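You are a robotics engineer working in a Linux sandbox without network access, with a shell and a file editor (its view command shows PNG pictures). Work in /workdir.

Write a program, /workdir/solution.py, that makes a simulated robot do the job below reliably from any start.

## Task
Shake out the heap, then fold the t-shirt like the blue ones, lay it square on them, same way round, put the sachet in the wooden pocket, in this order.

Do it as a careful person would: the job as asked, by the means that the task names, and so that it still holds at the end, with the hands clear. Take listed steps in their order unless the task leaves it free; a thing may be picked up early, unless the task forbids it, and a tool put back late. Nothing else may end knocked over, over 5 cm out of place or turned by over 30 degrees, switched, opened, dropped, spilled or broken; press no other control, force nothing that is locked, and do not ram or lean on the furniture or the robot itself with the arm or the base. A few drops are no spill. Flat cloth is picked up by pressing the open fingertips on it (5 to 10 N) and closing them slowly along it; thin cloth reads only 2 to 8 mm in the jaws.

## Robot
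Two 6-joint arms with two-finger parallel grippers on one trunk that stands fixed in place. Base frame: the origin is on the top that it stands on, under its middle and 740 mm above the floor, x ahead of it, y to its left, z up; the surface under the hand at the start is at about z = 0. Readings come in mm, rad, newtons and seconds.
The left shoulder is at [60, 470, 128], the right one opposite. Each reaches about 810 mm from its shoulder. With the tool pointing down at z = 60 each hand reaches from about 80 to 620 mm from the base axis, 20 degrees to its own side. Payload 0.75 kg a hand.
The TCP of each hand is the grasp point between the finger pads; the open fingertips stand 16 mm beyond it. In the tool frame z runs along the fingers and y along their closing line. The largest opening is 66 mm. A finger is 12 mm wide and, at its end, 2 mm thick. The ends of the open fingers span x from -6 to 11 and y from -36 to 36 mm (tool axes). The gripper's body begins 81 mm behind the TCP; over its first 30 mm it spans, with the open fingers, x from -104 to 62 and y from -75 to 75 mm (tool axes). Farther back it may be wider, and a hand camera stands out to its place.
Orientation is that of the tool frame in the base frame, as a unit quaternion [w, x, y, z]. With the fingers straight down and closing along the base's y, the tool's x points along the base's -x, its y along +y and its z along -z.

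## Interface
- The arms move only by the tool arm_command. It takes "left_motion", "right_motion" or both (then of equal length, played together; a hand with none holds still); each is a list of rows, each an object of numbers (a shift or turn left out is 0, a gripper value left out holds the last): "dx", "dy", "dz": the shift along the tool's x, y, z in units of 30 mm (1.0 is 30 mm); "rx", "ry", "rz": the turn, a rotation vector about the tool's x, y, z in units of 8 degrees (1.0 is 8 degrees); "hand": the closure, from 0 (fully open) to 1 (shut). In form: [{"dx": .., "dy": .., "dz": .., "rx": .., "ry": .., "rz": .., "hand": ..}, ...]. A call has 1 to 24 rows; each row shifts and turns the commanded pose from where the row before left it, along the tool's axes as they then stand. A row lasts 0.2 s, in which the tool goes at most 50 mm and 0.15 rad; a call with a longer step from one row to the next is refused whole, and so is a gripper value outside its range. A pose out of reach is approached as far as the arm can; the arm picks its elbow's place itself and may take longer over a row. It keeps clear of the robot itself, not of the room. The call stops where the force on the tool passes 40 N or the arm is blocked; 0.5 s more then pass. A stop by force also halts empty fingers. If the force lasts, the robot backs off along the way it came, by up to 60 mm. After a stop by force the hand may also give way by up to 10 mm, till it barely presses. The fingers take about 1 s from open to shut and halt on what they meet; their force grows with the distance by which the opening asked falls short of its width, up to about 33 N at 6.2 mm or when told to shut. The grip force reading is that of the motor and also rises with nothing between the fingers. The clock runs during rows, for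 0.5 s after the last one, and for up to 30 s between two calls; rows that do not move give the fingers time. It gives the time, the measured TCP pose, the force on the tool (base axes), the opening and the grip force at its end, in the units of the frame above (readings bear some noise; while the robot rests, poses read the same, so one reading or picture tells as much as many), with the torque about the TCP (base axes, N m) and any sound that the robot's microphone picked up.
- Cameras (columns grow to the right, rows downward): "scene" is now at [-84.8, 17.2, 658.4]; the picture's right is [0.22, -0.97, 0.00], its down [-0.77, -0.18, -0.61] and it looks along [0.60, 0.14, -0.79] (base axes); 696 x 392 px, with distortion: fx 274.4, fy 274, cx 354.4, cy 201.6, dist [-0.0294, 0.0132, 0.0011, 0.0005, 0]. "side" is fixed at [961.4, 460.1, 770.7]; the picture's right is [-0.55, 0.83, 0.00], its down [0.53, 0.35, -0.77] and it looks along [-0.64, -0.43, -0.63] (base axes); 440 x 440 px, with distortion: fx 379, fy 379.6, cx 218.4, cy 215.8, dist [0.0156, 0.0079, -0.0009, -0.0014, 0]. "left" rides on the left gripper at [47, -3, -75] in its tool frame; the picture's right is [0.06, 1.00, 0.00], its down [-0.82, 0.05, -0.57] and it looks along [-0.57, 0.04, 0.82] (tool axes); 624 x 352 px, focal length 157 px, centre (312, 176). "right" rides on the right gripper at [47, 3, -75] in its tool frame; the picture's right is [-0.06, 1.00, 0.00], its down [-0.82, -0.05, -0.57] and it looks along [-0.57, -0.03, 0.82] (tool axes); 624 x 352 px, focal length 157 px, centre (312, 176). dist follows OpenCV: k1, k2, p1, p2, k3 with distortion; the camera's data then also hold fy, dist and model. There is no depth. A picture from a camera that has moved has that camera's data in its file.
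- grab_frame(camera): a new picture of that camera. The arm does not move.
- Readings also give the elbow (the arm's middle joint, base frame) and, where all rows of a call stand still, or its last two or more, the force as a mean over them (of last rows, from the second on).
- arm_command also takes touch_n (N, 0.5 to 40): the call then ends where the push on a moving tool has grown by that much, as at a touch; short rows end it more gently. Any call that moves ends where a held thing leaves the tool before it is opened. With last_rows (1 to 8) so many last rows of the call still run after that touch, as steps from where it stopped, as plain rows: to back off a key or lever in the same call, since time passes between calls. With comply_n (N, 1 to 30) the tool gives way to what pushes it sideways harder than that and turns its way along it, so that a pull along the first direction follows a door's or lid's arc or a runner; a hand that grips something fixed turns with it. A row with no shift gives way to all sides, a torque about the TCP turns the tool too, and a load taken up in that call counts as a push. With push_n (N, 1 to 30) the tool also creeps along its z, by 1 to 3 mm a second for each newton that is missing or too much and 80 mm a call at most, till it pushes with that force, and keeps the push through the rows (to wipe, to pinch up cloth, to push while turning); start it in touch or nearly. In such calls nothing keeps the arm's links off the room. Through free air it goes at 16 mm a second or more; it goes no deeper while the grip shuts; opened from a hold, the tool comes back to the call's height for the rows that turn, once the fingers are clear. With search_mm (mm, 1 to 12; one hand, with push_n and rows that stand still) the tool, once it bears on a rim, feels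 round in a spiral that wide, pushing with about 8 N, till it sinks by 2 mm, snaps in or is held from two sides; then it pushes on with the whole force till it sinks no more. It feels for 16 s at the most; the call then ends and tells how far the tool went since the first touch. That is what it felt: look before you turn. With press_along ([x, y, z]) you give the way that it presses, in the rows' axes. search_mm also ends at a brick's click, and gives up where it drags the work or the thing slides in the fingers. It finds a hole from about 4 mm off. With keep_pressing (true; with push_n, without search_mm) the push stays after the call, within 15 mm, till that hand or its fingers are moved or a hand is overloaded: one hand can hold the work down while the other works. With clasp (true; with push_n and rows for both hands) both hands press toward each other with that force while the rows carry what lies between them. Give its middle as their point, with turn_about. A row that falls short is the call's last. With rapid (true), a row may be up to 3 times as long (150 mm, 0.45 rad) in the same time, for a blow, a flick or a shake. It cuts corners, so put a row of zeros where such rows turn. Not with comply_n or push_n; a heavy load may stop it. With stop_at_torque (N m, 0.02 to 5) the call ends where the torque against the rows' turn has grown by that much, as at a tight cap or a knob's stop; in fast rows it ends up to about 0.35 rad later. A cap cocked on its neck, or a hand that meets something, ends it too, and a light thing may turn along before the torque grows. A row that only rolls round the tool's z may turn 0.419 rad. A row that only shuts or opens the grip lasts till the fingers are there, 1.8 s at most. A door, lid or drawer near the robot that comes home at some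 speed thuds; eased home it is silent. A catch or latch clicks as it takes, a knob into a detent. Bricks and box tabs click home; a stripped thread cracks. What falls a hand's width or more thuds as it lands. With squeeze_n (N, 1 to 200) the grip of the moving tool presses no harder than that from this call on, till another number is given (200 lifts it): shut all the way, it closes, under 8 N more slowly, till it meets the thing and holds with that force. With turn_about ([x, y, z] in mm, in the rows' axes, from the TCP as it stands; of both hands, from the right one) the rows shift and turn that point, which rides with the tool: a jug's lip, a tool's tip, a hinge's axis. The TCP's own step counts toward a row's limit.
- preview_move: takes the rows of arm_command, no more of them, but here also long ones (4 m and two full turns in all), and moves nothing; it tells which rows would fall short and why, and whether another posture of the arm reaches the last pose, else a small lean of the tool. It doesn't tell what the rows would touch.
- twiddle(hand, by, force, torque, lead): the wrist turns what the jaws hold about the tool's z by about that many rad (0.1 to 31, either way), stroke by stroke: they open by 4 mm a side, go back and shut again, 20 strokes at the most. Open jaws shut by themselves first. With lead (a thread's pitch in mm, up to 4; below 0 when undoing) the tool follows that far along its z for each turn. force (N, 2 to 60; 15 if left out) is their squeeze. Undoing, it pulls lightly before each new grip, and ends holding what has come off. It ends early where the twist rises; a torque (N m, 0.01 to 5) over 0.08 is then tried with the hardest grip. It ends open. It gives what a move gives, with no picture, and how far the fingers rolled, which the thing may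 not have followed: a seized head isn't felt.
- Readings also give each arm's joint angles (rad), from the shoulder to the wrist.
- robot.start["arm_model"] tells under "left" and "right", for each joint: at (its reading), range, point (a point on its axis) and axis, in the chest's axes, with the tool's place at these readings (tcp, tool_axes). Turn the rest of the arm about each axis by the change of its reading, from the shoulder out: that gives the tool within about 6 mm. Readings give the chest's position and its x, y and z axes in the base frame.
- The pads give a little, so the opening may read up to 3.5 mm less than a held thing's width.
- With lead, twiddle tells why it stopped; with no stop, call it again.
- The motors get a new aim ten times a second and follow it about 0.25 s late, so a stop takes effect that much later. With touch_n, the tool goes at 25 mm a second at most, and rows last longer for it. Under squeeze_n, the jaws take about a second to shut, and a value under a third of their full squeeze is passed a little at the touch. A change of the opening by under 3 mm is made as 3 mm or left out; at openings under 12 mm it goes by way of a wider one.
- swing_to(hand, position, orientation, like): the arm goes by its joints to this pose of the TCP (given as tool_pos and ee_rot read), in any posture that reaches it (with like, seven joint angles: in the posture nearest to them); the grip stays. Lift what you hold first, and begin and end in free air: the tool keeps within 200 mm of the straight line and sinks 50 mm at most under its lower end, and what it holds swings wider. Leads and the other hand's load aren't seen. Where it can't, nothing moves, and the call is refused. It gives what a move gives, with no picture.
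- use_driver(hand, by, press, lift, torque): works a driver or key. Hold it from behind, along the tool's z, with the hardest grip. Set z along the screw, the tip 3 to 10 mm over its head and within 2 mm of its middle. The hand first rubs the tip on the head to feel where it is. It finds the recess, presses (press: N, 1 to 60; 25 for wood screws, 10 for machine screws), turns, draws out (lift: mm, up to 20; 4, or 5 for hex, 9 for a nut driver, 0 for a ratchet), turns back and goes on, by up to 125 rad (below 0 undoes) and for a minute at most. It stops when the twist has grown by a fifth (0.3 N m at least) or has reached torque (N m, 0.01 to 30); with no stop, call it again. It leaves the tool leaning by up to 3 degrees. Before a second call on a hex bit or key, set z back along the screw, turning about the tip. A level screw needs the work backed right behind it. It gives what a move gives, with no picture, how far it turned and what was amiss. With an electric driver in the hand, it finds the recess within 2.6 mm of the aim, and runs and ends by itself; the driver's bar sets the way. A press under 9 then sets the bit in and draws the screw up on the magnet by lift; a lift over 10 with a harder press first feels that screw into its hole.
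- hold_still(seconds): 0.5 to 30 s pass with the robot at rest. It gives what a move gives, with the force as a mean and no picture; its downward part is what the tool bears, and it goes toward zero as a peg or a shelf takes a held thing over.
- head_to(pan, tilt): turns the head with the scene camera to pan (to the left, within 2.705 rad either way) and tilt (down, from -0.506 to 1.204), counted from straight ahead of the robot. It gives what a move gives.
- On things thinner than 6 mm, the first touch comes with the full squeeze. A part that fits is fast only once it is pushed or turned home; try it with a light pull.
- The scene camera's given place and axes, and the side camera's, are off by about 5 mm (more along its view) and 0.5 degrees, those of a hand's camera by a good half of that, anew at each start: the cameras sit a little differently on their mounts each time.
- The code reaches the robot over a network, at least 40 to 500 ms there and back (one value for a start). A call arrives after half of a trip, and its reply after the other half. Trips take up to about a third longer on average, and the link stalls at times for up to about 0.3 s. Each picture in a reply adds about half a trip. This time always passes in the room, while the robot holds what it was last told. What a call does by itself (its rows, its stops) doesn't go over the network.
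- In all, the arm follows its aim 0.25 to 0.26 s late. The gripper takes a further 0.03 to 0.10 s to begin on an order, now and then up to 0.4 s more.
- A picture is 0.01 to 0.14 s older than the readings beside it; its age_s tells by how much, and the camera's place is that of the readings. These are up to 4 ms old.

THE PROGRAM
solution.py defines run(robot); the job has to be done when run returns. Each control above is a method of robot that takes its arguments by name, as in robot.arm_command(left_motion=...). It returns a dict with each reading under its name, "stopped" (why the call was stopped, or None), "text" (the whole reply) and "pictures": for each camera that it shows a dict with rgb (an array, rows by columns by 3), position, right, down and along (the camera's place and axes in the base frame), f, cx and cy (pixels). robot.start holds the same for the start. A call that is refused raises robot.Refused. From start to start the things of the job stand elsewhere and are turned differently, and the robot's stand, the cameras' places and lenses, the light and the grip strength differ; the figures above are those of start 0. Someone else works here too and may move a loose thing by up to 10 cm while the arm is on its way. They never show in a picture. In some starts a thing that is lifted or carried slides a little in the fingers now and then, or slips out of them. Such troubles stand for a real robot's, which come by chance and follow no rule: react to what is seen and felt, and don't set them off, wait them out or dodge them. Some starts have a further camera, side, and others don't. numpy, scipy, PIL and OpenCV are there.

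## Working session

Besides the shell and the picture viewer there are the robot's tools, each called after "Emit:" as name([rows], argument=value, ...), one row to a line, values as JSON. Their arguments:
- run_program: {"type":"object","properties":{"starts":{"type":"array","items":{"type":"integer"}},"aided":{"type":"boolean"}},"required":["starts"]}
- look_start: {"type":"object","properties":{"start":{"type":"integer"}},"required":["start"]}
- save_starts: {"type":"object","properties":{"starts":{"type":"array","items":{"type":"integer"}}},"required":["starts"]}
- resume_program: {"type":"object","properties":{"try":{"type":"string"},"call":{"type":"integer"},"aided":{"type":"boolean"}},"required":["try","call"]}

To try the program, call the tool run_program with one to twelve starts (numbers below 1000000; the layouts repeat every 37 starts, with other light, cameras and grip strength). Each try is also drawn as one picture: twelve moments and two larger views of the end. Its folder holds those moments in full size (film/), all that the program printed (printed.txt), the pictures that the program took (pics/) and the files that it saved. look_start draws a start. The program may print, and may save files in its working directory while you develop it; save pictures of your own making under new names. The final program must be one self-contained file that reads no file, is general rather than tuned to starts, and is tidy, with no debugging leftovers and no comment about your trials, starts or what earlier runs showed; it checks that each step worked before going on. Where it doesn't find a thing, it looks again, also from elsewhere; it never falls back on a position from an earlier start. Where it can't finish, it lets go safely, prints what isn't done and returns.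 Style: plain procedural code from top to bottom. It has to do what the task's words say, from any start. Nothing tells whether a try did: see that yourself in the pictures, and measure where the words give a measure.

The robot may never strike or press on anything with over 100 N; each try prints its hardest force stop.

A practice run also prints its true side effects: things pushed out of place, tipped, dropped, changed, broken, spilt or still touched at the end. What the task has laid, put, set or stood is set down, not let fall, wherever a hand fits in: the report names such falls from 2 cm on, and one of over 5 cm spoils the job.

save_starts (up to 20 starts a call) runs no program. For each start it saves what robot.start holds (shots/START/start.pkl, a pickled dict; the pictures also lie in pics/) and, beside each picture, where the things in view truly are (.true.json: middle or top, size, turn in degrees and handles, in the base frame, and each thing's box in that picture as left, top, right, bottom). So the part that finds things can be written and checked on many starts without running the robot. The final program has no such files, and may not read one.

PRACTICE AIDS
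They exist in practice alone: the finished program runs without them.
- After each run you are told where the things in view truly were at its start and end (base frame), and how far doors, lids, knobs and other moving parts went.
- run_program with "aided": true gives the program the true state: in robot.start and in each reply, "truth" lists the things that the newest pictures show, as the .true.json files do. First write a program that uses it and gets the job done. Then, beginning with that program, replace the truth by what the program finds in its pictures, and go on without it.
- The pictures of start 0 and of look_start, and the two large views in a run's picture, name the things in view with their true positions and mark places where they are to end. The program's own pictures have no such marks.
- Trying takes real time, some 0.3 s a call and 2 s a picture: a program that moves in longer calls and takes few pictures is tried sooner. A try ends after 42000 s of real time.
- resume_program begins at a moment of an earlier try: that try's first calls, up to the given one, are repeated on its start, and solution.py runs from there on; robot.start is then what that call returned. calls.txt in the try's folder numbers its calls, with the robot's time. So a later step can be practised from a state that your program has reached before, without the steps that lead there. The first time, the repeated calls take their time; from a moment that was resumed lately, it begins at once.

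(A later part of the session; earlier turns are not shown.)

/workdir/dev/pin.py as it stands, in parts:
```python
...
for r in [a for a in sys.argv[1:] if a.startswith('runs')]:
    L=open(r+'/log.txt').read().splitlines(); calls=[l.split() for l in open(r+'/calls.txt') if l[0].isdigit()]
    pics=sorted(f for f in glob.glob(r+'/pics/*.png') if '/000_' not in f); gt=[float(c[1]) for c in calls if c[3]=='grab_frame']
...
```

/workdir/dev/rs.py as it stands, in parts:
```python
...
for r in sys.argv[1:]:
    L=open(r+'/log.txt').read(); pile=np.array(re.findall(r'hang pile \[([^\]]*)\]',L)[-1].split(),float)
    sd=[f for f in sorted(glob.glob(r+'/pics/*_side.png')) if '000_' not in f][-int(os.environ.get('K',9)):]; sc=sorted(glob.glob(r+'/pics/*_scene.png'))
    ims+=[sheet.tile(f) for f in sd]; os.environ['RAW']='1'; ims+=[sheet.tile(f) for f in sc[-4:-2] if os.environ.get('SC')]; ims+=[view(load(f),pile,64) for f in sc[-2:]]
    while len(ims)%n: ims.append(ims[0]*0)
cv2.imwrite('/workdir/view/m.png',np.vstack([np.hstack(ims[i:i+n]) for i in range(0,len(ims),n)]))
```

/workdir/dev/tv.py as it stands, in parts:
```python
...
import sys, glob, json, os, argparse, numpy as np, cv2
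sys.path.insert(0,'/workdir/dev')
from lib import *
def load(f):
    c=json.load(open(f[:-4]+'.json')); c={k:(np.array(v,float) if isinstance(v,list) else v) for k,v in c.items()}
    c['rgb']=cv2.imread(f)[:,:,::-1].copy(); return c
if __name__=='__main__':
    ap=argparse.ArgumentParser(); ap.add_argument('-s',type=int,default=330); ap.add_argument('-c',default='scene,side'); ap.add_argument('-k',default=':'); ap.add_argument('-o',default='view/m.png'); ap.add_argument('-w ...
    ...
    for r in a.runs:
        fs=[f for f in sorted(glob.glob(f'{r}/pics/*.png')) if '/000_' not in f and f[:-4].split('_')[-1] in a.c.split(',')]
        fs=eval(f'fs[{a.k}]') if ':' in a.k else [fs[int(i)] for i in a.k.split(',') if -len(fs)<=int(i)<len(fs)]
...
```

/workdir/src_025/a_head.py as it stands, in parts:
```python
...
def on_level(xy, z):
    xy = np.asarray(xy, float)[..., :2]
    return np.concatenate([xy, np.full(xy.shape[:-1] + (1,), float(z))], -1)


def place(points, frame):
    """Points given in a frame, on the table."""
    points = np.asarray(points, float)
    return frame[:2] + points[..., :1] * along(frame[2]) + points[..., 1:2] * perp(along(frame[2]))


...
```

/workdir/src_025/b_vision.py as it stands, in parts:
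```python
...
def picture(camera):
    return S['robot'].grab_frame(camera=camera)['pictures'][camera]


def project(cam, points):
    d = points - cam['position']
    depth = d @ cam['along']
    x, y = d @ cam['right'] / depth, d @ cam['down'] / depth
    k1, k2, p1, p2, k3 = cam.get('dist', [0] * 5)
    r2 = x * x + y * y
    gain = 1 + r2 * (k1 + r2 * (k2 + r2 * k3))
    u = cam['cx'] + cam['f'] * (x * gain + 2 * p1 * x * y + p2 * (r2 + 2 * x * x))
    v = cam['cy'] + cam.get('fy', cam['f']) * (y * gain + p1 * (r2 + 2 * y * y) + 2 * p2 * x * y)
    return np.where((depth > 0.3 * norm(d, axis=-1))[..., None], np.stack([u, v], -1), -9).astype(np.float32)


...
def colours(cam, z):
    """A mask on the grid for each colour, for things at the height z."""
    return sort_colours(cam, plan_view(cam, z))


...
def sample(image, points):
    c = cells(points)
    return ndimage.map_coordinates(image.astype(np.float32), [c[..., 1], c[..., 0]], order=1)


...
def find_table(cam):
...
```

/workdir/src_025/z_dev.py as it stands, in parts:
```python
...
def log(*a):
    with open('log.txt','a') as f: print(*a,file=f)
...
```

Emit:
run_program(starts=[100,101,102,103,104,105,106,107,108,109,110,111])

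```text
start 100: the program ran to its end; ended at 273 s after 141 calls; force stops 0; side effects: none; picture: runs/025_start100/film.png
truly, at the start (base frame, mm): yellow t-shirt middle [380.0, -37.0, 32.0], its own corners (two of the hem, then the upper outer ends) [[459.0, -40.0, 1.0], [387.0, -41.0, 1.0], [340.0, 66.0, 1.0], [428.0, -119.0, 1.0]], the middle of its top edge [299.0, -7.0, 5.0], 21% lying open; sachet middle [478.0, -470.0, 11.0], turned 25.0 degrees; wooden pocket top [343.0, 308.0, 8.0], turned 78.0 degrees; folded blue t-shirt middle [515.0, 268.0, 39.0], turned 78.0 degrees; linen board middle [469.0, 281.0, 13.0], turned 78.0 degrees; folded blue t-shirt middle [516.0, 277.0, 18.0], turned 77.0 degrees
truly, at the end (base frame, mm): yellow t-shirt middle [523.0, 264.0, 62.0], its own corners (two of the hem, then the upper outer ends) [[459.0, 266.0, 62.0], [466.0, 311.0, 60.0], [460.0, 276.0, 63.0], [478.0, 219.0, 66.0]], the middle of its top edge [403.0, 307.0, 48.0], 30% lying open; sachet middle [342.0, 306.0, 19.0], turned -101.0 degrees; wooden pocket top [343.0, 306.0, 8.0], turned 77.0 degrees; linen board middle [468.0, 276.0, 13.0], turned 77.0 degrees; folded blue t-shirt middle [515.0, 262.0, 39.0], turned 77.0 degrees; folded blue t-shirt middle [515.0, 271.0, 18.0], turned 76.0 degrees

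start 101: the program ran to its end; ended at 222 s after 141 calls; force stops 0; side effects: none; picture: runs/025_start101/film.png
truly, at the start (base frame, mm): yellow t-shirt middle [493.0, 126.0, 32.0], its own corners (two of the hem, then the upper outer ends) [[572.0, 134.0, 1.0], [500.0, 122.0, 1.0], [440.0, 222.0, 1.0], [552.0, 51.0, 1.0]], the middle of its top edge [409.0, 144.0, 5.0], 20% lying open; sachet middle [568.0, -315.0, 11.0], turned 67.0 degrees; wooden pocket top [378.0, 421.0, 8.0], turned 104.0 degrees; linen board middle [503.0, 453.0, 13.0], turned 104.0 degrees; folded blue t-shirt middle [550.0, 462.0, 39.0], turned 105.0 degrees; folded blue t-shirt middle [546.0, 461.0, 18.0], turned 104.0 degrees
truly, at the end (base frame, mm): yellow t-shirt middle [558.0, 459.0, 60.0], its own corners (two of the hem, then the upper outer ends) [[508.0, 406.0, 56.0], [486.0, 479.0, 57.0], [477.0, 484.0, 61.0], [567.0, 378.0, 61.0]], the middle of its top edge [429.0, 429.0, 51.0], 35% lying open; sachet middle [380.0, 405.0, 19.0], turned -74.0 degrees; wooden pocket top [373.0, 416.0, 8.0], turned 104.0 degrees; linen board middle [499.0, 447.0, 13.0], turned 104.0 degrees; folded blue t-shirt middle [546.0, 457.0, 39.0], turned 105.0 degrees; folded blue t-shirt middle [542.0, 456.0, 18.0], turned 103.0 degrees

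start 102: the program ran to its end; ended at 282 s after 170 calls; force stops 0; side effects: tee is still touched; picture: runs/025_start102/film.png
truly, at the start (base frame, mm): yellow t-shirt middle [531.0, 142.0, 32.0], its own corners (two of the hem, then the upper outer ends) [[607.0, 167.0, 1.0], [539.0, 141.0, 1.0], [458.0, 225.0, 1.0], [604.0, 82.0, 1.0]], the middle of its top edge [445.0, 143.0, 5.0], 21% lying open; sachet middle [498.0, -326.0, 11.0], turned 111.0 degrees; wooden pocket top [359.0, 443.0, 8.0], turned 82.0 degrees; folded blue t-shirt middle [534.0, 415.0, 39.0], turned 83.0 degrees; linen board middle [487.0, 424.0, 13.0], turned 82.0 degrees; folded blue t-shirt middle [534.0, 426.0, 18.0], turned 81.0 degrees
truly, at the end (base frame, mm): yellow t-shirt middle [387.0, -69.0, 302.0], its own corners (two of the hem, then the upper outer ends) [[363.0, -4.0, 178.0], [385.0, 132.0, 422.0], [422.0, -9.0, 113.0], [349.0, -233.0, 395.0]], the middle of its top edge [414.0, -216.0, 272.0], 23% lying open; sachet middle [498.0, -326.0, 11.0], turned 111.0 degrees; wooden pocket top [359.0, 443.0, 8.0], turned 82.0 degrees

start 103: the program ran to its end; ended at 250 s after 141 calls; force stops 0; side effects: none; picture: runs/025_start103/film.png
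truly, at the start (base frame, mm): yellow t-shirt middle [393.0, 113.0, 32.0], its own corners (two of the hem, then the upper outer ends) [[467.0, 86.0, 1.0], [397.0, 107.0, 1.0], [386.0, 223.0, 1.0], [413.0, 20.0, 1.0]], the middle of its top edge [325.0, 167.0, 5.0], 21% lying open; sachet middle [474.0, -340.0, 11.0], turned 41.0 degrees; wooden pocket top [316.0, 431.0, 8.0], turned 88.0 degrees; folded blue t-shirt middle [493.0, 423.0, 39.0], turned 89.0 degrees; linen board middle [444.0, 427.0, 13.0], turned 88.0 degrees; folded blue t-shirt middle [491.0, 429.0, 18.0], turned 88.0 degrees
truly, at the end (base frame, mm): yellow t-shirt middle [496.0, 417.0, 62.0], its own corners (two of the hem, then the upper outer ends) [[429.0, 394.0, 64.0], [447.0, 482.0, 66.0], [425.0, 449.0, 51.0], [492.0, 346.0, 60.0]], the middle of its top edge [366.0, 419.0, 44.0], 33% lying open; sachet middle [311.0, 427.0, 19.0], turned -91.0 degrees; wooden pocket top [312.0, 430.0, 8.0], turned 87.0 degrees; linen board middle [441.0, 423.0, 13.0], turned 87.0 degrees; folded blue t-shirt middle [489.0, 418.0, 39.0], turned 87.0 degrees; folded blue t-shirt middle [488.0, 425.0, 18.0], turned 86.0 degrees
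Not done: the t-shirt is on the pile, but its edges are not square with it.

start 104: the program ran to its end; ended at 283 s after 154 calls; force stops 2, the hardest at 40 N; side effects: none; picture: runs/025_start104/film.png
truly, at the start (base frame, mm): yellow t-shirt middle [369.0, 153.0, 32.0], its own corners (two of the hem, then the upper outer ends) [[436.0, 110.0, 1.0], [372.0, 146.0, 1.0], [387.0, 262.0, 1.0], [368.0, 59.0, 1.0]], the middle of its top edge [315.0, 221.0, 5.0], 20% lying open; sachet middle [60.0, -237.0, 11.0], turned -68.0 degrees; wooden pocket top [555.0, 432.0, 8.0], turned 34.0 degrees
truly, at the end (base frame, mm): yellow t-shirt middle [292.0, 35.0, 8.0], its own corners (two of the hem, then the upper outer ends) [[199.0, 189.0, 4.0], [275.0, 182.0, 6.0], [528.0, 77.0, 5.0], [124.0, -123.0, 17.0]], the middle of its top edge [372.0, -115.0, 3.0], 78% lying open; sachet middle [60.0, -237.0, 11.0], turned -68.0 degrees; wooden pocket top [551.0, 434.0, 8.0], turned 34.0 degrees; linen board middle [622.0, 326.0, 13.0], turned 34.0 degrees; folded blue t-shirt middle [647.0, 284.0, 39.0], turned 34.0 degrees; folded blue t-shirt middle [655.0, 292.0, 18.0], turned 33.0 degrees

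start 105: the program ran to its end; ended at 209 s after 142 calls; force stops 1, the hardest at 50 N; side effects: none; picture: runs/025_start105/film.png
truly, at the start (base frame, mm): yellow t-shirt middle [377.0, 86.0, 32.0], its own corners (two of the hem, then the upper outer ends) [[455.0, 71.0, 1.0], [383.0, 81.0, 1.0], [352.0, 193.0, 1.0], [412.0, -2.0, 1.0]], the middle of its top edge [301.0, 128.0, 5.0], 20% lying open; sachet middle [420.0, -411.0, 11.0], turned -29.0 degrees; wooden pocket top [271.0, 379.0, 8.0], turned 87.0 degrees; folded blue t-shirt middle [448.0, 366.0, 39.0], turned 88.0 degrees; linen board middle [400.0, 372.0, 13.0], turned 87.0 degrees; folded blue t-shirt middle [447.0, 374.0, 18.0], turned 86.0 degrees
truly, at the end (base frame, mm): yellow t-shirt middle [462.0, 367.0, 62.0], its own corners (two of the hem, then the upper outer ends) [[394.0, 356.0, 65.0], [404.0, 388.0, 59.0], [387.0, 377.0, 55.0], [431.0, 360.0, 59.0]], the middle of its top edge [336.0, 381.0, 43.0], 32% lying open; sachet middle [289.0, 381.0, 19.0], turned -91.0 degrees; wooden pocket top [280.0, 381.0, 8.0], turned 87.0 degrees; linen board middle [409.0, 373.0, 13.0], turned 87.0 degrees; folded blue t-shirt middle [457.0, 367.0, 39.0], turned 87.0 degrees; folded blue t-shirt middle [456.0, 375.0, 18.0], turned 86.0 degrees

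start 106: the program ran to its end; ended at 211 s after 149 calls; force stops 1, the hardest at 48 N; side effects: none; picture: runs/025_start106/film.png
truly, at the start (base frame, mm): yellow t-shirt middle [434.0, 15.0, 32.0], its own corners (two of the hem, then the upper outer ends) [[513.0, 11.0, 1.0], [440.0, 11.0, 1.0], [396.0, 119.0, 1.0], [480.0, -67.0, 1.0]], the middle of its top edge [353.0, 47.0, 5.0], 21% lying open; sachet middle [429.0, -399.0, 11.0], turned -73.0 degrees; wooden pocket top [287.0, 388.0, 8.0], turned 89.0 degrees; folded blue t-shirt middle [464.0, 381.0, 39.0], turned 89.0 degrees; linen board middle [416.0, 385.0, 13.0], turned 89.0 degrees; folded blue t-shirt middle [463.0, 387.0, 18.0], turned 88.0 degrees
truly, at the end (base frame, mm): yellow t-shirt middle [484.0, 383.0, 64.0], its own corners (two of the hem, then the upper outer ends) [[397.0, 351.0, 62.0], [431.0, 412.0, 68.0], [467.0, 451.0, 66.0], [491.0, 343.0, 68.0]], the middle of its top edge [356.0, 386.0, 50.0], 31% lying open; sachet middle [301.0, 376.0, 19.0], turned -87.0 degrees; wooden pocket top [292.0, 388.0, 8.0], turned 90.0 degrees; linen board middle [421.0, 387.0, 13.0], turned 90.0 degrees; folded blue t-shirt middle [470.0, 384.0, 39.0], turned 90.0 degrees; folded blue t-shirt middle [468.0, 389.0, 18.0], turned 89.0 degrees

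start 107: the program ran to its end; ended at 243 s after 156 calls; force stops 0; side effects: none; picture: runs/025_start107/film.png
truly, at the start (base frame, mm): yellow t-shirt middle [284.0, -21.0, 32.0], its own corners (two of the hem, then the upper outer ends) [[360.0, 4.0, 1.0], [292.0, -23.0, 1.0], [211.0, 62.0, 1.0], [357.0, -81.0, 1.0]], the middle of its top edge [198.0, -21.0, 5.0], 20% lying open; sachet middle [365.0, -472.0, 11.0], turned 94.0 degrees; wooden pocket top [217.0, 341.0, 8.0], turned 82.0 degrees; folded blue t-shirt middle [392.0, 313.0, 39.0], turned 82.0 degrees; folded blue t-shirt middle [392.0, 324.0, 18.0], turned 81.0 degrees; linen board middle [345.0, 322.0, 13.0], turned 82.0 degrees
truly, at the end (base frame, mm): yellow t-shirt middle [395.0, 304.0, 61.0], its own corners (two of the hem, then the upper outer ends) [[330.0, 281.0, 57.0], [328.0, 357.0, 56.0], [331.0, 354.0, 64.0], [401.0, 260.0, 64.0]], the middle of its top edge [265.0, 325.0, 47.0], 34% lying open; sachet middle [214.0, 335.0, 19.0], turned 79.0 degrees; wooden pocket top [212.0, 341.0, 8.0], turned 80.0 degrees; linen board middle [339.0, 318.0, 13.0], turned 80.0 degrees; folded blue t-shirt middle [386.0, 307.0, 39.0], turned 80.0 degrees; folded blue t-shirt middle [385.0, 318.0, 18.0], turned 79.0 degrees

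start 108: the program ran to its end; ended at 262 s after 140 calls; force stops 0; side effects: none; picture: runs/025_start108/film.png
truly, at the start (base frame, mm): yellow t-shirt middle [404.0, 36.0, 32.0], its own corners (two of the hem, then the upper outer ends) [[480.0, 58.0, 1.0], [411.0, 34.0, 1.0], [334.0, 122.0, 1.0], [475.0, -27.0, 1.0]], the middle of its top edge [317.0, 40.0, 5.0], 21% lying open; sachet middle [409.0, -435.0, 11.0], turned 46.0 degrees; wooden pocket top [230.0, 332.0, 8.0], turned 76.0 degrees; folded blue t-shirt middle [402.0, 288.0, 39.0], turned 77.0 degrees; folded blue t-shirt middle [402.0, 297.0, 18.0], turned 76.0 degrees; linen board middle [356.0, 302.0, 13.0], turned 76.0 degrees
truly, at the end (base frame, mm): yellow t-shirt middle [413.0, 286.0, 62.0], its own corners (two of the hem, then the upper outer ends) [[337.0, 261.0, 57.0], [357.0, 356.0, 62.0], [399.0, 333.0, 60.0], [406.0, 184.0, 59.0]], the middle of its top edge [287.0, 320.0, 48.0], 34% lying open; sachet middle [231.0, 324.0, 19.0], turned -104.0 degrees; wooden pocket top [231.0, 335.0, 8.0], turned 75.0 degrees; linen board middle [355.0, 301.0, 13.0], turned 75.0 degrees; folded blue t-shirt middle [402.0, 286.0, 39.0], turned 75.0 degrees; folded blue t-shirt middle [402.0, 294.0, 18.0], turned 74.0 degrees

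start 109: the program ran to its end; ended at 281 s after 151 calls; force stops 1, the hardest at 52 N; side effects: linen board was pushed out of place; picture: runs/025_start109/film.png
truly, at the start (base frame, mm): yellow t-shirt middle [304.0, 134.0, 32.0], its own corners (two of the hem, then the upper outer ends) [[381.0, 116.0, 1.0], [309.0, 129.0, 1.0], [283.0, 242.0, 1.0], [335.0, 45.0, 1.0]], the middle of its top edge [229.0, 179.0, 5.0], 21% lying open; sachet middle [413.0, -302.0, 11.0], turned 66.0 degrees; wooden pocket top [233.0, 458.0, 8.0], turned 101.0 degrees; folded blue t-shirt middle [407.0, 490.0, 39.0], turned 102.0 degrees; linen board middle [359.0, 483.0, 13.0], turned 101.0 degrees; folded blue t-shirt middle [403.0, 488.0, 18.0], turned 100.0 degrees
truly, at the end (base frame, mm): yellow t-shirt middle [281.0, -25.0, 15.0], its own corners (two of the hem, then the upper outer ends) [[213.0, -50.0, 9.0], [221.0, 4.0, 14.0], [279.0, 16.0, 11.0], [297.0, -121.0, 14.0]], the middle of its top edge [153.0, -22.0, 2.0], 32% lying open; sachet middle [409.0, -364.0, 11.0], turned 66.0 degrees; wooden pocket top [200.0, 322.0, 8.0], turned 68.0 degrees; folded blue t-shirt middle [363.0, 252.0, 39.0], turned 68.0 degrees; folded blue t-shirt middle [365.0, 255.0, 18.0], turned 67.0 degrees; linen board middle [319.0, 273.0, 13.0], turned 68.0 degrees; rack base middle [275.0, -60.0, -350.0], turned 90.0 degrees

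start 110: the program ran to its end; ended at 217 s after 141 calls; force stops 0; side effects: none; picture: runs/025_start110/film.png
truly, at the start (base frame, mm): yellow t-shirt middle [266.0, -3.0, 32.0], its own corners (two of the hem, then the upper outer ends) [[338.0, 31.0, 1.0], [273.0, -4.0, 1.0], [183.0, 70.0, 1.0], [345.0, -54.0, 1.0]], the middle of its top edge [179.0, -13.0, 5.0], 20% lying open; sachet middle [405.0, -459.0, 11.0], turned -54.0 degrees; wooden pocket top [251.0, 360.0, 8.0], turned 79.0 degrees; folded blue t-shirt middle [425.0, 324.0, 39.0], turned 80.0 degrees; folded blue t-shirt middle [424.0, 335.0, 18.0], turned 79.0 degrees; linen board middle [378.0, 336.0, 13.0], turned 79.0 degrees
truly, at the end (base frame, mm): yellow t-shirt middle [435.0, 316.0, 60.0], its own corners (two of the hem, then the upper outer ends) [[362.0, 314.0, 67.0], [392.0, 388.0, 62.0], [374.0, 359.0, 54.0], [403.0, 266.0, 59.0]], the middle of its top edge [314.0, 343.0, 49.0], 34% lying open; sachet middle [259.0, 354.0, 19.0], turned -102.0 degrees; wooden pocket top [258.0, 359.0, 8.0], turned 76.0 degrees; linen board middle [383.0, 328.0, 13.0], turned 76.0 degrees; folded blue t-shirt middle [430.0, 314.0, 39.0], turned 77.0 degrees; folded blue t-shirt middle [430.0, 323.0, 18.0], turned 76.0 degrees

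start 111: the program ran to its end; ended at 228 s after 146 calls; force stops 1, the hardest at 48 N; side effects: none; picture: runs/025_start111/film.png
truly, at the start (base frame, mm): yellow t-shirt middle [409.0, 130.0, 32.0], its own corners (two of the hem, then the upper outer ends) [[487.0, 116.0, 1.0], [415.0, 125.0, 1.0], [384.0, 237.0, 1.0], [445.0, 42.0, 1.0]], the middle of its top edge [333.0, 171.0, 5.0], 21% lying open; sachet middle [519.0, -331.0, 11.0], turned -72.0 degrees; wooden pocket top [304.0, 418.0, 8.0], turned 77.0 degrees; folded blue t-shirt middle [477.0, 376.0, 39.0], turned 78.0 degrees; linen board middle [430.0, 389.0, 13.0], turned 77.0 degrees; folded blue t-shirt middle [477.0, 385.0, 18.0], turned 77.0 degrees
truly, at the end (base frame, mm): yellow t-shirt middle [492.0, 368.0, 61.0], its own corners (two of the hem, then the upper outer ends) [[419.0, 329.0, 68.0], [440.0, 420.0, 60.0], [443.0, 428.0, 61.0], [490.0, 271.0, 30.0]], the middle of its top edge [358.0, 395.0, 45.0], 35% lying open; sachet middle [312.0, 416.0, 19.0], turned -101.0 degrees; wooden pocket top [308.0, 419.0, 8.0], turned 77.0 degrees; linen board middle [434.0, 389.0, 13.0], turned 77.0 degrees; folded blue t-shirt middle [481.0, 376.0, 39.0], turned 77.0 degrees; folded blue t-shirt middle [481.0, 385.0, 18.0], turned 76.0 degrees
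Not done: the t-shirt is on the pile, but its edges are not square with it.
```

```bash
cd /workdir; for s in 100 101 102 103 104 105 106 107 108 109 110 111; do echo "-- $s"; grep -E "MISHAP|MISSED|STOPPED|on pile|   off |half|packet|shake out|^end|TimeUp|not found" runs/025_start$s/log.txt | cut -c1-170; done
```

```text
-- 100
== 3.5 shake out None hem 11.2 area 30584.0 print False
== 37.8 shake out spread hem 1.3 area 107896.0 print True
== 66.3 shake out hem hem 2.3 area 148296.0 print False
== 153.0 packet [241. 250.] [ 11. 266.]
   half [124.  90.] frame [ 253.5 -102.    -2.5] grips {'left': array([92., 48.]), 'right': array([ 89., -48.])}
   off [-6.  7.]
== 203.6 on pile: near far left left right right [24.  9. 16. -4. -3. -5.]
end 271.9
-- 101
== 3.2 shake out None hem 9.6 area 31460.0 print False
== 29.4 shake out spread hem 2.2 area 103676.0 print False
== 53.7 shake out hem hem 3.2 area 145044.0 print False
== 121.9 packet [250. 252.] [ -7. 249.]
   half [123. 101.] frame [ 2.47e+02 -5.67e+01  2.00e-01] grips {'left': array([92., 48.]), 'right': array([ 92., -48.])}
   off [-6. -3.]
== 166.1 on pile: near far left left right right [20.  5. 11.  6. 24.  4.]
end 221.5
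-- 102
== 3.0 shake out None hem 10.4 area 31712.0 print False
   STOPPED 9.5 None ['left hand out of reach, approached as far as the arm can: row 6 (row 6: joint 2 at its end (1 is at the shoulder); short by 13.0 mm and 0.0 rad)']
   MISHAP RuntimeError: a place is out of reach
== 12.9 shake out None hem 18.6 area 30732.0 print False
== 33.3 shake out None hem 11.3 area 37612.0 print False
   STOPPED 45.9 stopped in row 8 (left hand): the held thing left the tool; the commanded pose is now the measured one []
   MISHAP RuntimeError: stopped in row 8 (left hand): the held thing left the tool; the commanded pose is now the measured one
== 56.3 shake out mishaps hem 9.4 area 42756.0 print False
== 82.5 shake out spread hem 6.6 area 81720.0 print False
== 113.3 shake out hem hem 5.0 area 100936.0 print True
== 138.1 shake out hem hem 5.4 area 121536.0 print True
   MISSED ['left']
   MISSED ['left']
   MISSED ['left']
   MISHAP RuntimeError: the fingers get no hold of the t-shirt
== 167.7 shake out hem hem 7.1 area 123144.0 print True
   MISHAP RuntimeError: the t-shirt does not come to lie flat
== 170.0 shake out None hem 7.1 area 123128.0 print True
== 193.2 shake out spread hem 8.0 area 78580.0 print True
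   STOPPED 199.5 None ['right hand out of reach, approached as far as the arm can: row 2 (row 2: joint 2 at its end (1 is at the shoulder); short by 9.0 mm and 0.0 rad)']
   STOPPED 200.4 None ['right hand out of reach, approached as far as the arm can: row 1 (row 1: joint 2 at its end (1 is at the shoulder); short by 10.0 mm and 0.0 rad)'
   MISSED ['right']
== 225.4 shake out hem hem 4.1 area 136388.0 print False
   MISSED ['left', 'right']
   MISSED ['left']
   MISSED ['left']
   MISHAP RuntimeError: the fingers get no hold of the t-shirt
== 250.2 shake out hem hem 7.9 area 135972.0 print False
   MISSED ['left']
   MISSED ['left']
    if S['reading']['time_s']>S.get('cap',CAP): raise TimeUp
<run_path>.TimeUp
-- 103
== 3.7 shake out None hem 13.4 area 32140.0 print False
== 33.1 shake out spread hem 1.7 area 109100.0 print True
== 64.2 shake out hem hem 2.8 area 152260.0 print False
== 140.6 packet [254. 247.] [ 11. 266.]
   half [125.  99.] frame [253.7 -52.5  -5. ] grips {'left': array([92., 48.]), 'right': array([ 92., -48.])}
   off [-3. -0.]
== 186.8 on pile: near far left left right right [26.  5. 19.  2. 19.  2.]
end 249.1
-- 104
== 3.5 shake out None hem 13.0 area 32508.0 print False
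== 31.5 shake out spread hem 1.4 area 106512.0 print False
== 57.9 shake out hem hem 2.0 area 143692.0 print False
== 133.0 packet [238. 249.] [ 24. 276.]
   MISSED ['left']
   STOPPED 164.4 stopped in row 4 (left hand): the force on the tool passed its limit at 40 N (the readings are from after the stop) (hand on the other arm); the commande
   MISSED ['left']
   STOPPED 174.6 stopped in row 5 (left hand): the force on the tool passed its limit at 40 N (the readings are from after the stop) (hand on the other arm); the commande
   MISSED ['left']
   MISHAP RuntimeError: the fingers get no hold of the t-shirt
== 194.8 shake out None hem 11.1 area 47580.0 print True
   STOPPED 218.3 None ["left hand out of reach, approached as far as the arm can: row 1 (row 1: the arm can't take that pose from this posture; short by 0.0 mm and 0.052 
== 221.1 shake out spread hem 6.5 area 81516.0 print False
   MISHAP RuntimeError: a hand lost what it held
== 247.4 shake out spread hem 9.2 area 34108.0 print False
== 278.9 shake out hem hem 7.6 area 119232.0 print False
    if S['reading']['time_s']>S.get('cap',CAP): raise TimeUp
<run_path>.TimeUp
-- 105
== 2.8 shake out None hem 13.5 area 32764.0 print False
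== 27.0 shake out spread hem 1.5 area 111316.0 print False
== 50.4 shake out hem hem 2.4 area 154800.0 print False
== 119.5 packet [254. 257.] [  7. 268.]
   half [126.  98.] frame [255.6 -50.7   4.1] grips {'left': array([95., 48.]), 'right': array([ 95., -48.])}
   off [2. 2.]
== 157.5 on pile: near far left left right right [22.  9. 13.  2. 10.  5.]
   STOPPED 204.5 stopped in row 3 (left hand): the force on the tool passed its limit at 50 N (the readings are from after the stop); the commanded pose is now the measur
end 208.2
-- 106
== 3.1 shake out None hem 20.9 area 30732.0 print False
== 27.0 shake out spread hem 1.9 area 104160.0 print True
== 51.6 shake out hem hem 2.3 area 143652.0 print False
== 116.6 packet [236. 234.] [  8. 253.]
   half [116.  96.] frame [258.8 -58.3   4.2] grips {'left': array([84., 48.]), 'right': array([ 82., -48.])}
   off [-9.  1.]
== 154.1 on pile: near far left left right right [14.  2. 11. -3. 10.  2.]
   STOPPED 203.5 stopped in row 3 (left hand): the force on the tool passed its limit at 48 N (the readings are from after the stop); the commanded pose is now the measur
   not found sachet (0, 1.0)
   not found sachet (0.4, 0.9)
end 211.3
-- 107
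== 3.1 shake out None hem 12.9 area 29324.0 print False
== 31.8 shake out spread hem 1.3 area 106500.0 print False
   MISSED ['right']
== 66.5 shake out hem hem 4.2 area 146340.0 print False
== 135.7 packet [250. 250.] [ 16. 270.]
   half [123.  97.] frame [253.5 -42.4  -7.2] grips {'left': array([91., 48.]), 'right': array([ 91., -48.])}
   off [-9.  1.]
== 174.2 on pile: near far left left right right [19.  9. 20. 12. 25. -1.]
   MISHAP RuntimeError: the fingers have missed the sachet
end 242.7
-- 108
== 3.4 shake out None hem 9.6 area 31412.0 print False
== 33.2 shake out spread hem 1.9 area 103540.0 print True
== 62.4 shake out hem hem 3.2 area 148328.0 print False
== 139.5 packet [248. 244.] [ 12. 265.]
   half [125. 104.] frame [258.9 -81.6   0.4] grips {'left': array([87., 48.]), 'right': array([ 92., -48.])}
   off [-3.  3.]
== 194.1 on pile: near far left left right right [22.  4. 16. 12. 18.  2.]
end 260.1
-- 109
== 3.1 shake out None hem 12.8 area 31620.0 print False
== 31.2 shake out spread hem 1.7 area 106472.0 print False
   STOPPED 41.8 stopped in row 4 (right hand): the held thing left the tool; the commanded pose is now the measured one []
   MISHAP RuntimeError: stopped in row 4 (right hand): the held thing left the tool; the commanded pose is now the measured one
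== 53.4 shake out spread hem 8.5 area 45116.0 print False
== 78.2 shake out hem hem 4.0 area 107028.0 print False
== 105.3 shake out hem hem 7.1 area 108628.0 print False
== 134.2 shake out spread hem 5.6 area 78692.0 print False
   STOPPED 143.1 stopped in row 4 (right hand): the force on the tool passed its limit at 52 N (the readings are from after the stop); the commanded pose is now the measu
== 161.5 shake out hem hem 1.7 area 101092.0 print False
== 189.0 shake out hem hem 2.4 area 149484.0 print False
== 261.0 packet [254. 254.] [  3. 261.]
    if S['reading']['time_s']>S.get('cap',CAP): raise TimeUp
<run_path>.TimeUp
-- 110
== 2.9 shake out None hem 11.1 area 29356.0 print False
== 31.6 shake out spread hem 1.6 area 103572.0 print True
== 55.5 shake out hem hem 1.4 area 153764.0 print False
== 123.7 packet [248. 252.] [  1. 254.]
   half [124.  99.] frame [254.  -55.8   2.7] grips {'left': array([91., 48.]), 'right': array([ 89., -48.])}
   off [-3.  1.]
== 161.6 on pile: near far left left right right [22.  1. 16.  9. 19. -0.]
end 216.1
-- 111
== 3.6 shake out None hem 13.3 area 31508.0 print False
== 30.4 shake out spread hem 1.8 area 105112.0 print True
== 56.7 shake out hem hem 2.0 area 139892.0 print False
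== 126.8 packet [255. 249.] [-20. 238.]
   half [124. 108.] frame [239.3 -71.1  -5.9] grips {'left': array([94., 48.]), 'right': array([ 91., -48.])}
   off [-4. -3.]
== 168.3 on pile: near far left left right right [24.  9. 17. 16. 33.  6.]
   STOPPED 222.6 stopped in row 3 (left hand): the force on the tool passed its limit at 48 N (the readings are from after the stop); the commanded pose is now the measur
end 226.7
```

```bash
cd /workdir && cat > dev/fin3.py <<'E'
"""fin3.py runs..: packet before the lift, shirt on the pile from above, and the last side crop"""
import sys,glob,re; sys.path.insert(0,'/workdir/dev'); sys.path.insert(0,'/workdir')
from tv import load
import numpy as np, cv2, os, solution as m
m.log=lambda *a:None
H=int(os.environ.get('H',310))
def view(c,fr,z,n=155):
    S=2*n/H; uu,vv=np.meshgrid(n-S*np.arange(H),n-S*np.arange(H),indexing='ij')
    im=cv2.remap(c['rgb'],m.project(c,m.on_level(m.place(np.stack([uu,vv],-1),fr),z)),None,cv2.INTER_CUBIC)[:,:,::-1].copy()
    for v in(-94,94): im[::5,int((n+v)/S)]=(255,0,0)
    for u in(-114,114): im[int((n+u)/S),::5]=(255,0,0)
    return im
def crop(c,p,r=200):
    px=m.project(c,np.array([p],float))[0]; s=r*c['f']/np.linalg.norm(p-c['position'])
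    M=np.float32([[H/2/s,0,H/2-px[0]*H/2/s],[0,H/2/s,H/2-px[1]*H/2/s]])
    return cv2.warpAffine(c['rgb'][:,:,::-1].copy(),M,(H,H),flags=cv2.INTER_CUBIC)
def timed(r,cam):
    import json
    T=[l.split() for l in open(r+'/calls.txt')]; g=[float(t[1]) for t in T if len(t)>3 and t[3]=='grab_frame']
    fs=sorted(glob.glob(r+'/pics/*.png')); return fs
if __name__=='__main__':
  rows=[]
  for r in sys.argv[1:]:
    L=open(r+'/log.txt').read(); g=re.findall(r'hang pile \[([^\]]*)\]',L); s=re.findall(r'frame \[([^\]]*)\] grips',L)
    if not g: continue
    pile=np.array(g[-1].split(),float); fr=np.array(s[-1].split(),float)
    fs=sorted(glob.glob(r+'/pics/*_scene.png'))[1:]; cams=[load(f) for f in fs]; m.S['table']=m.find_table(cams[0])
    on=[i for i,c in enumerate(cams) if m.sample(m.colours(c,62)['yellow'],m.place(np.array([[-30,50],[-30,-50],[30,55.]]),pile)).min()>.5 and i>6]
    k=on[0]; n=[i for i in on if i<k+8 and all(j in on for j in range(k,i+1))]
    last=k+int(os.environ.get('K',2))+len(g)-1
    row=[view(cams[k-1],fr,20),view(cams[last],pile,62)]
    sd=[f for f in sorted(glob.glob(r+'/pics/*_side.png')) if '000_' not in f]
    row.append(crop(load(sd[-1]),np.array([*pile[:2],45]),170) if sd else crop(cams[last],np.array([*pile[:2],45]),190))
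    cv2.putText(row[0],r.split('start')[-1],(4,20),0,0.7,(0,0,255),2); rows+=row
  n=int(os.environ.get('N',6))
  while len(rows)%n: rows.append(rows[0]*0)
  cv2.imwrite('/workdir/view/m.png',np.vstack([np.hstack(rows[i:i+n]) for i in range(0,len(rows),n)]))
E
python3 dev/fin3.py runs/025_start1*
```

```text
(no output)
```

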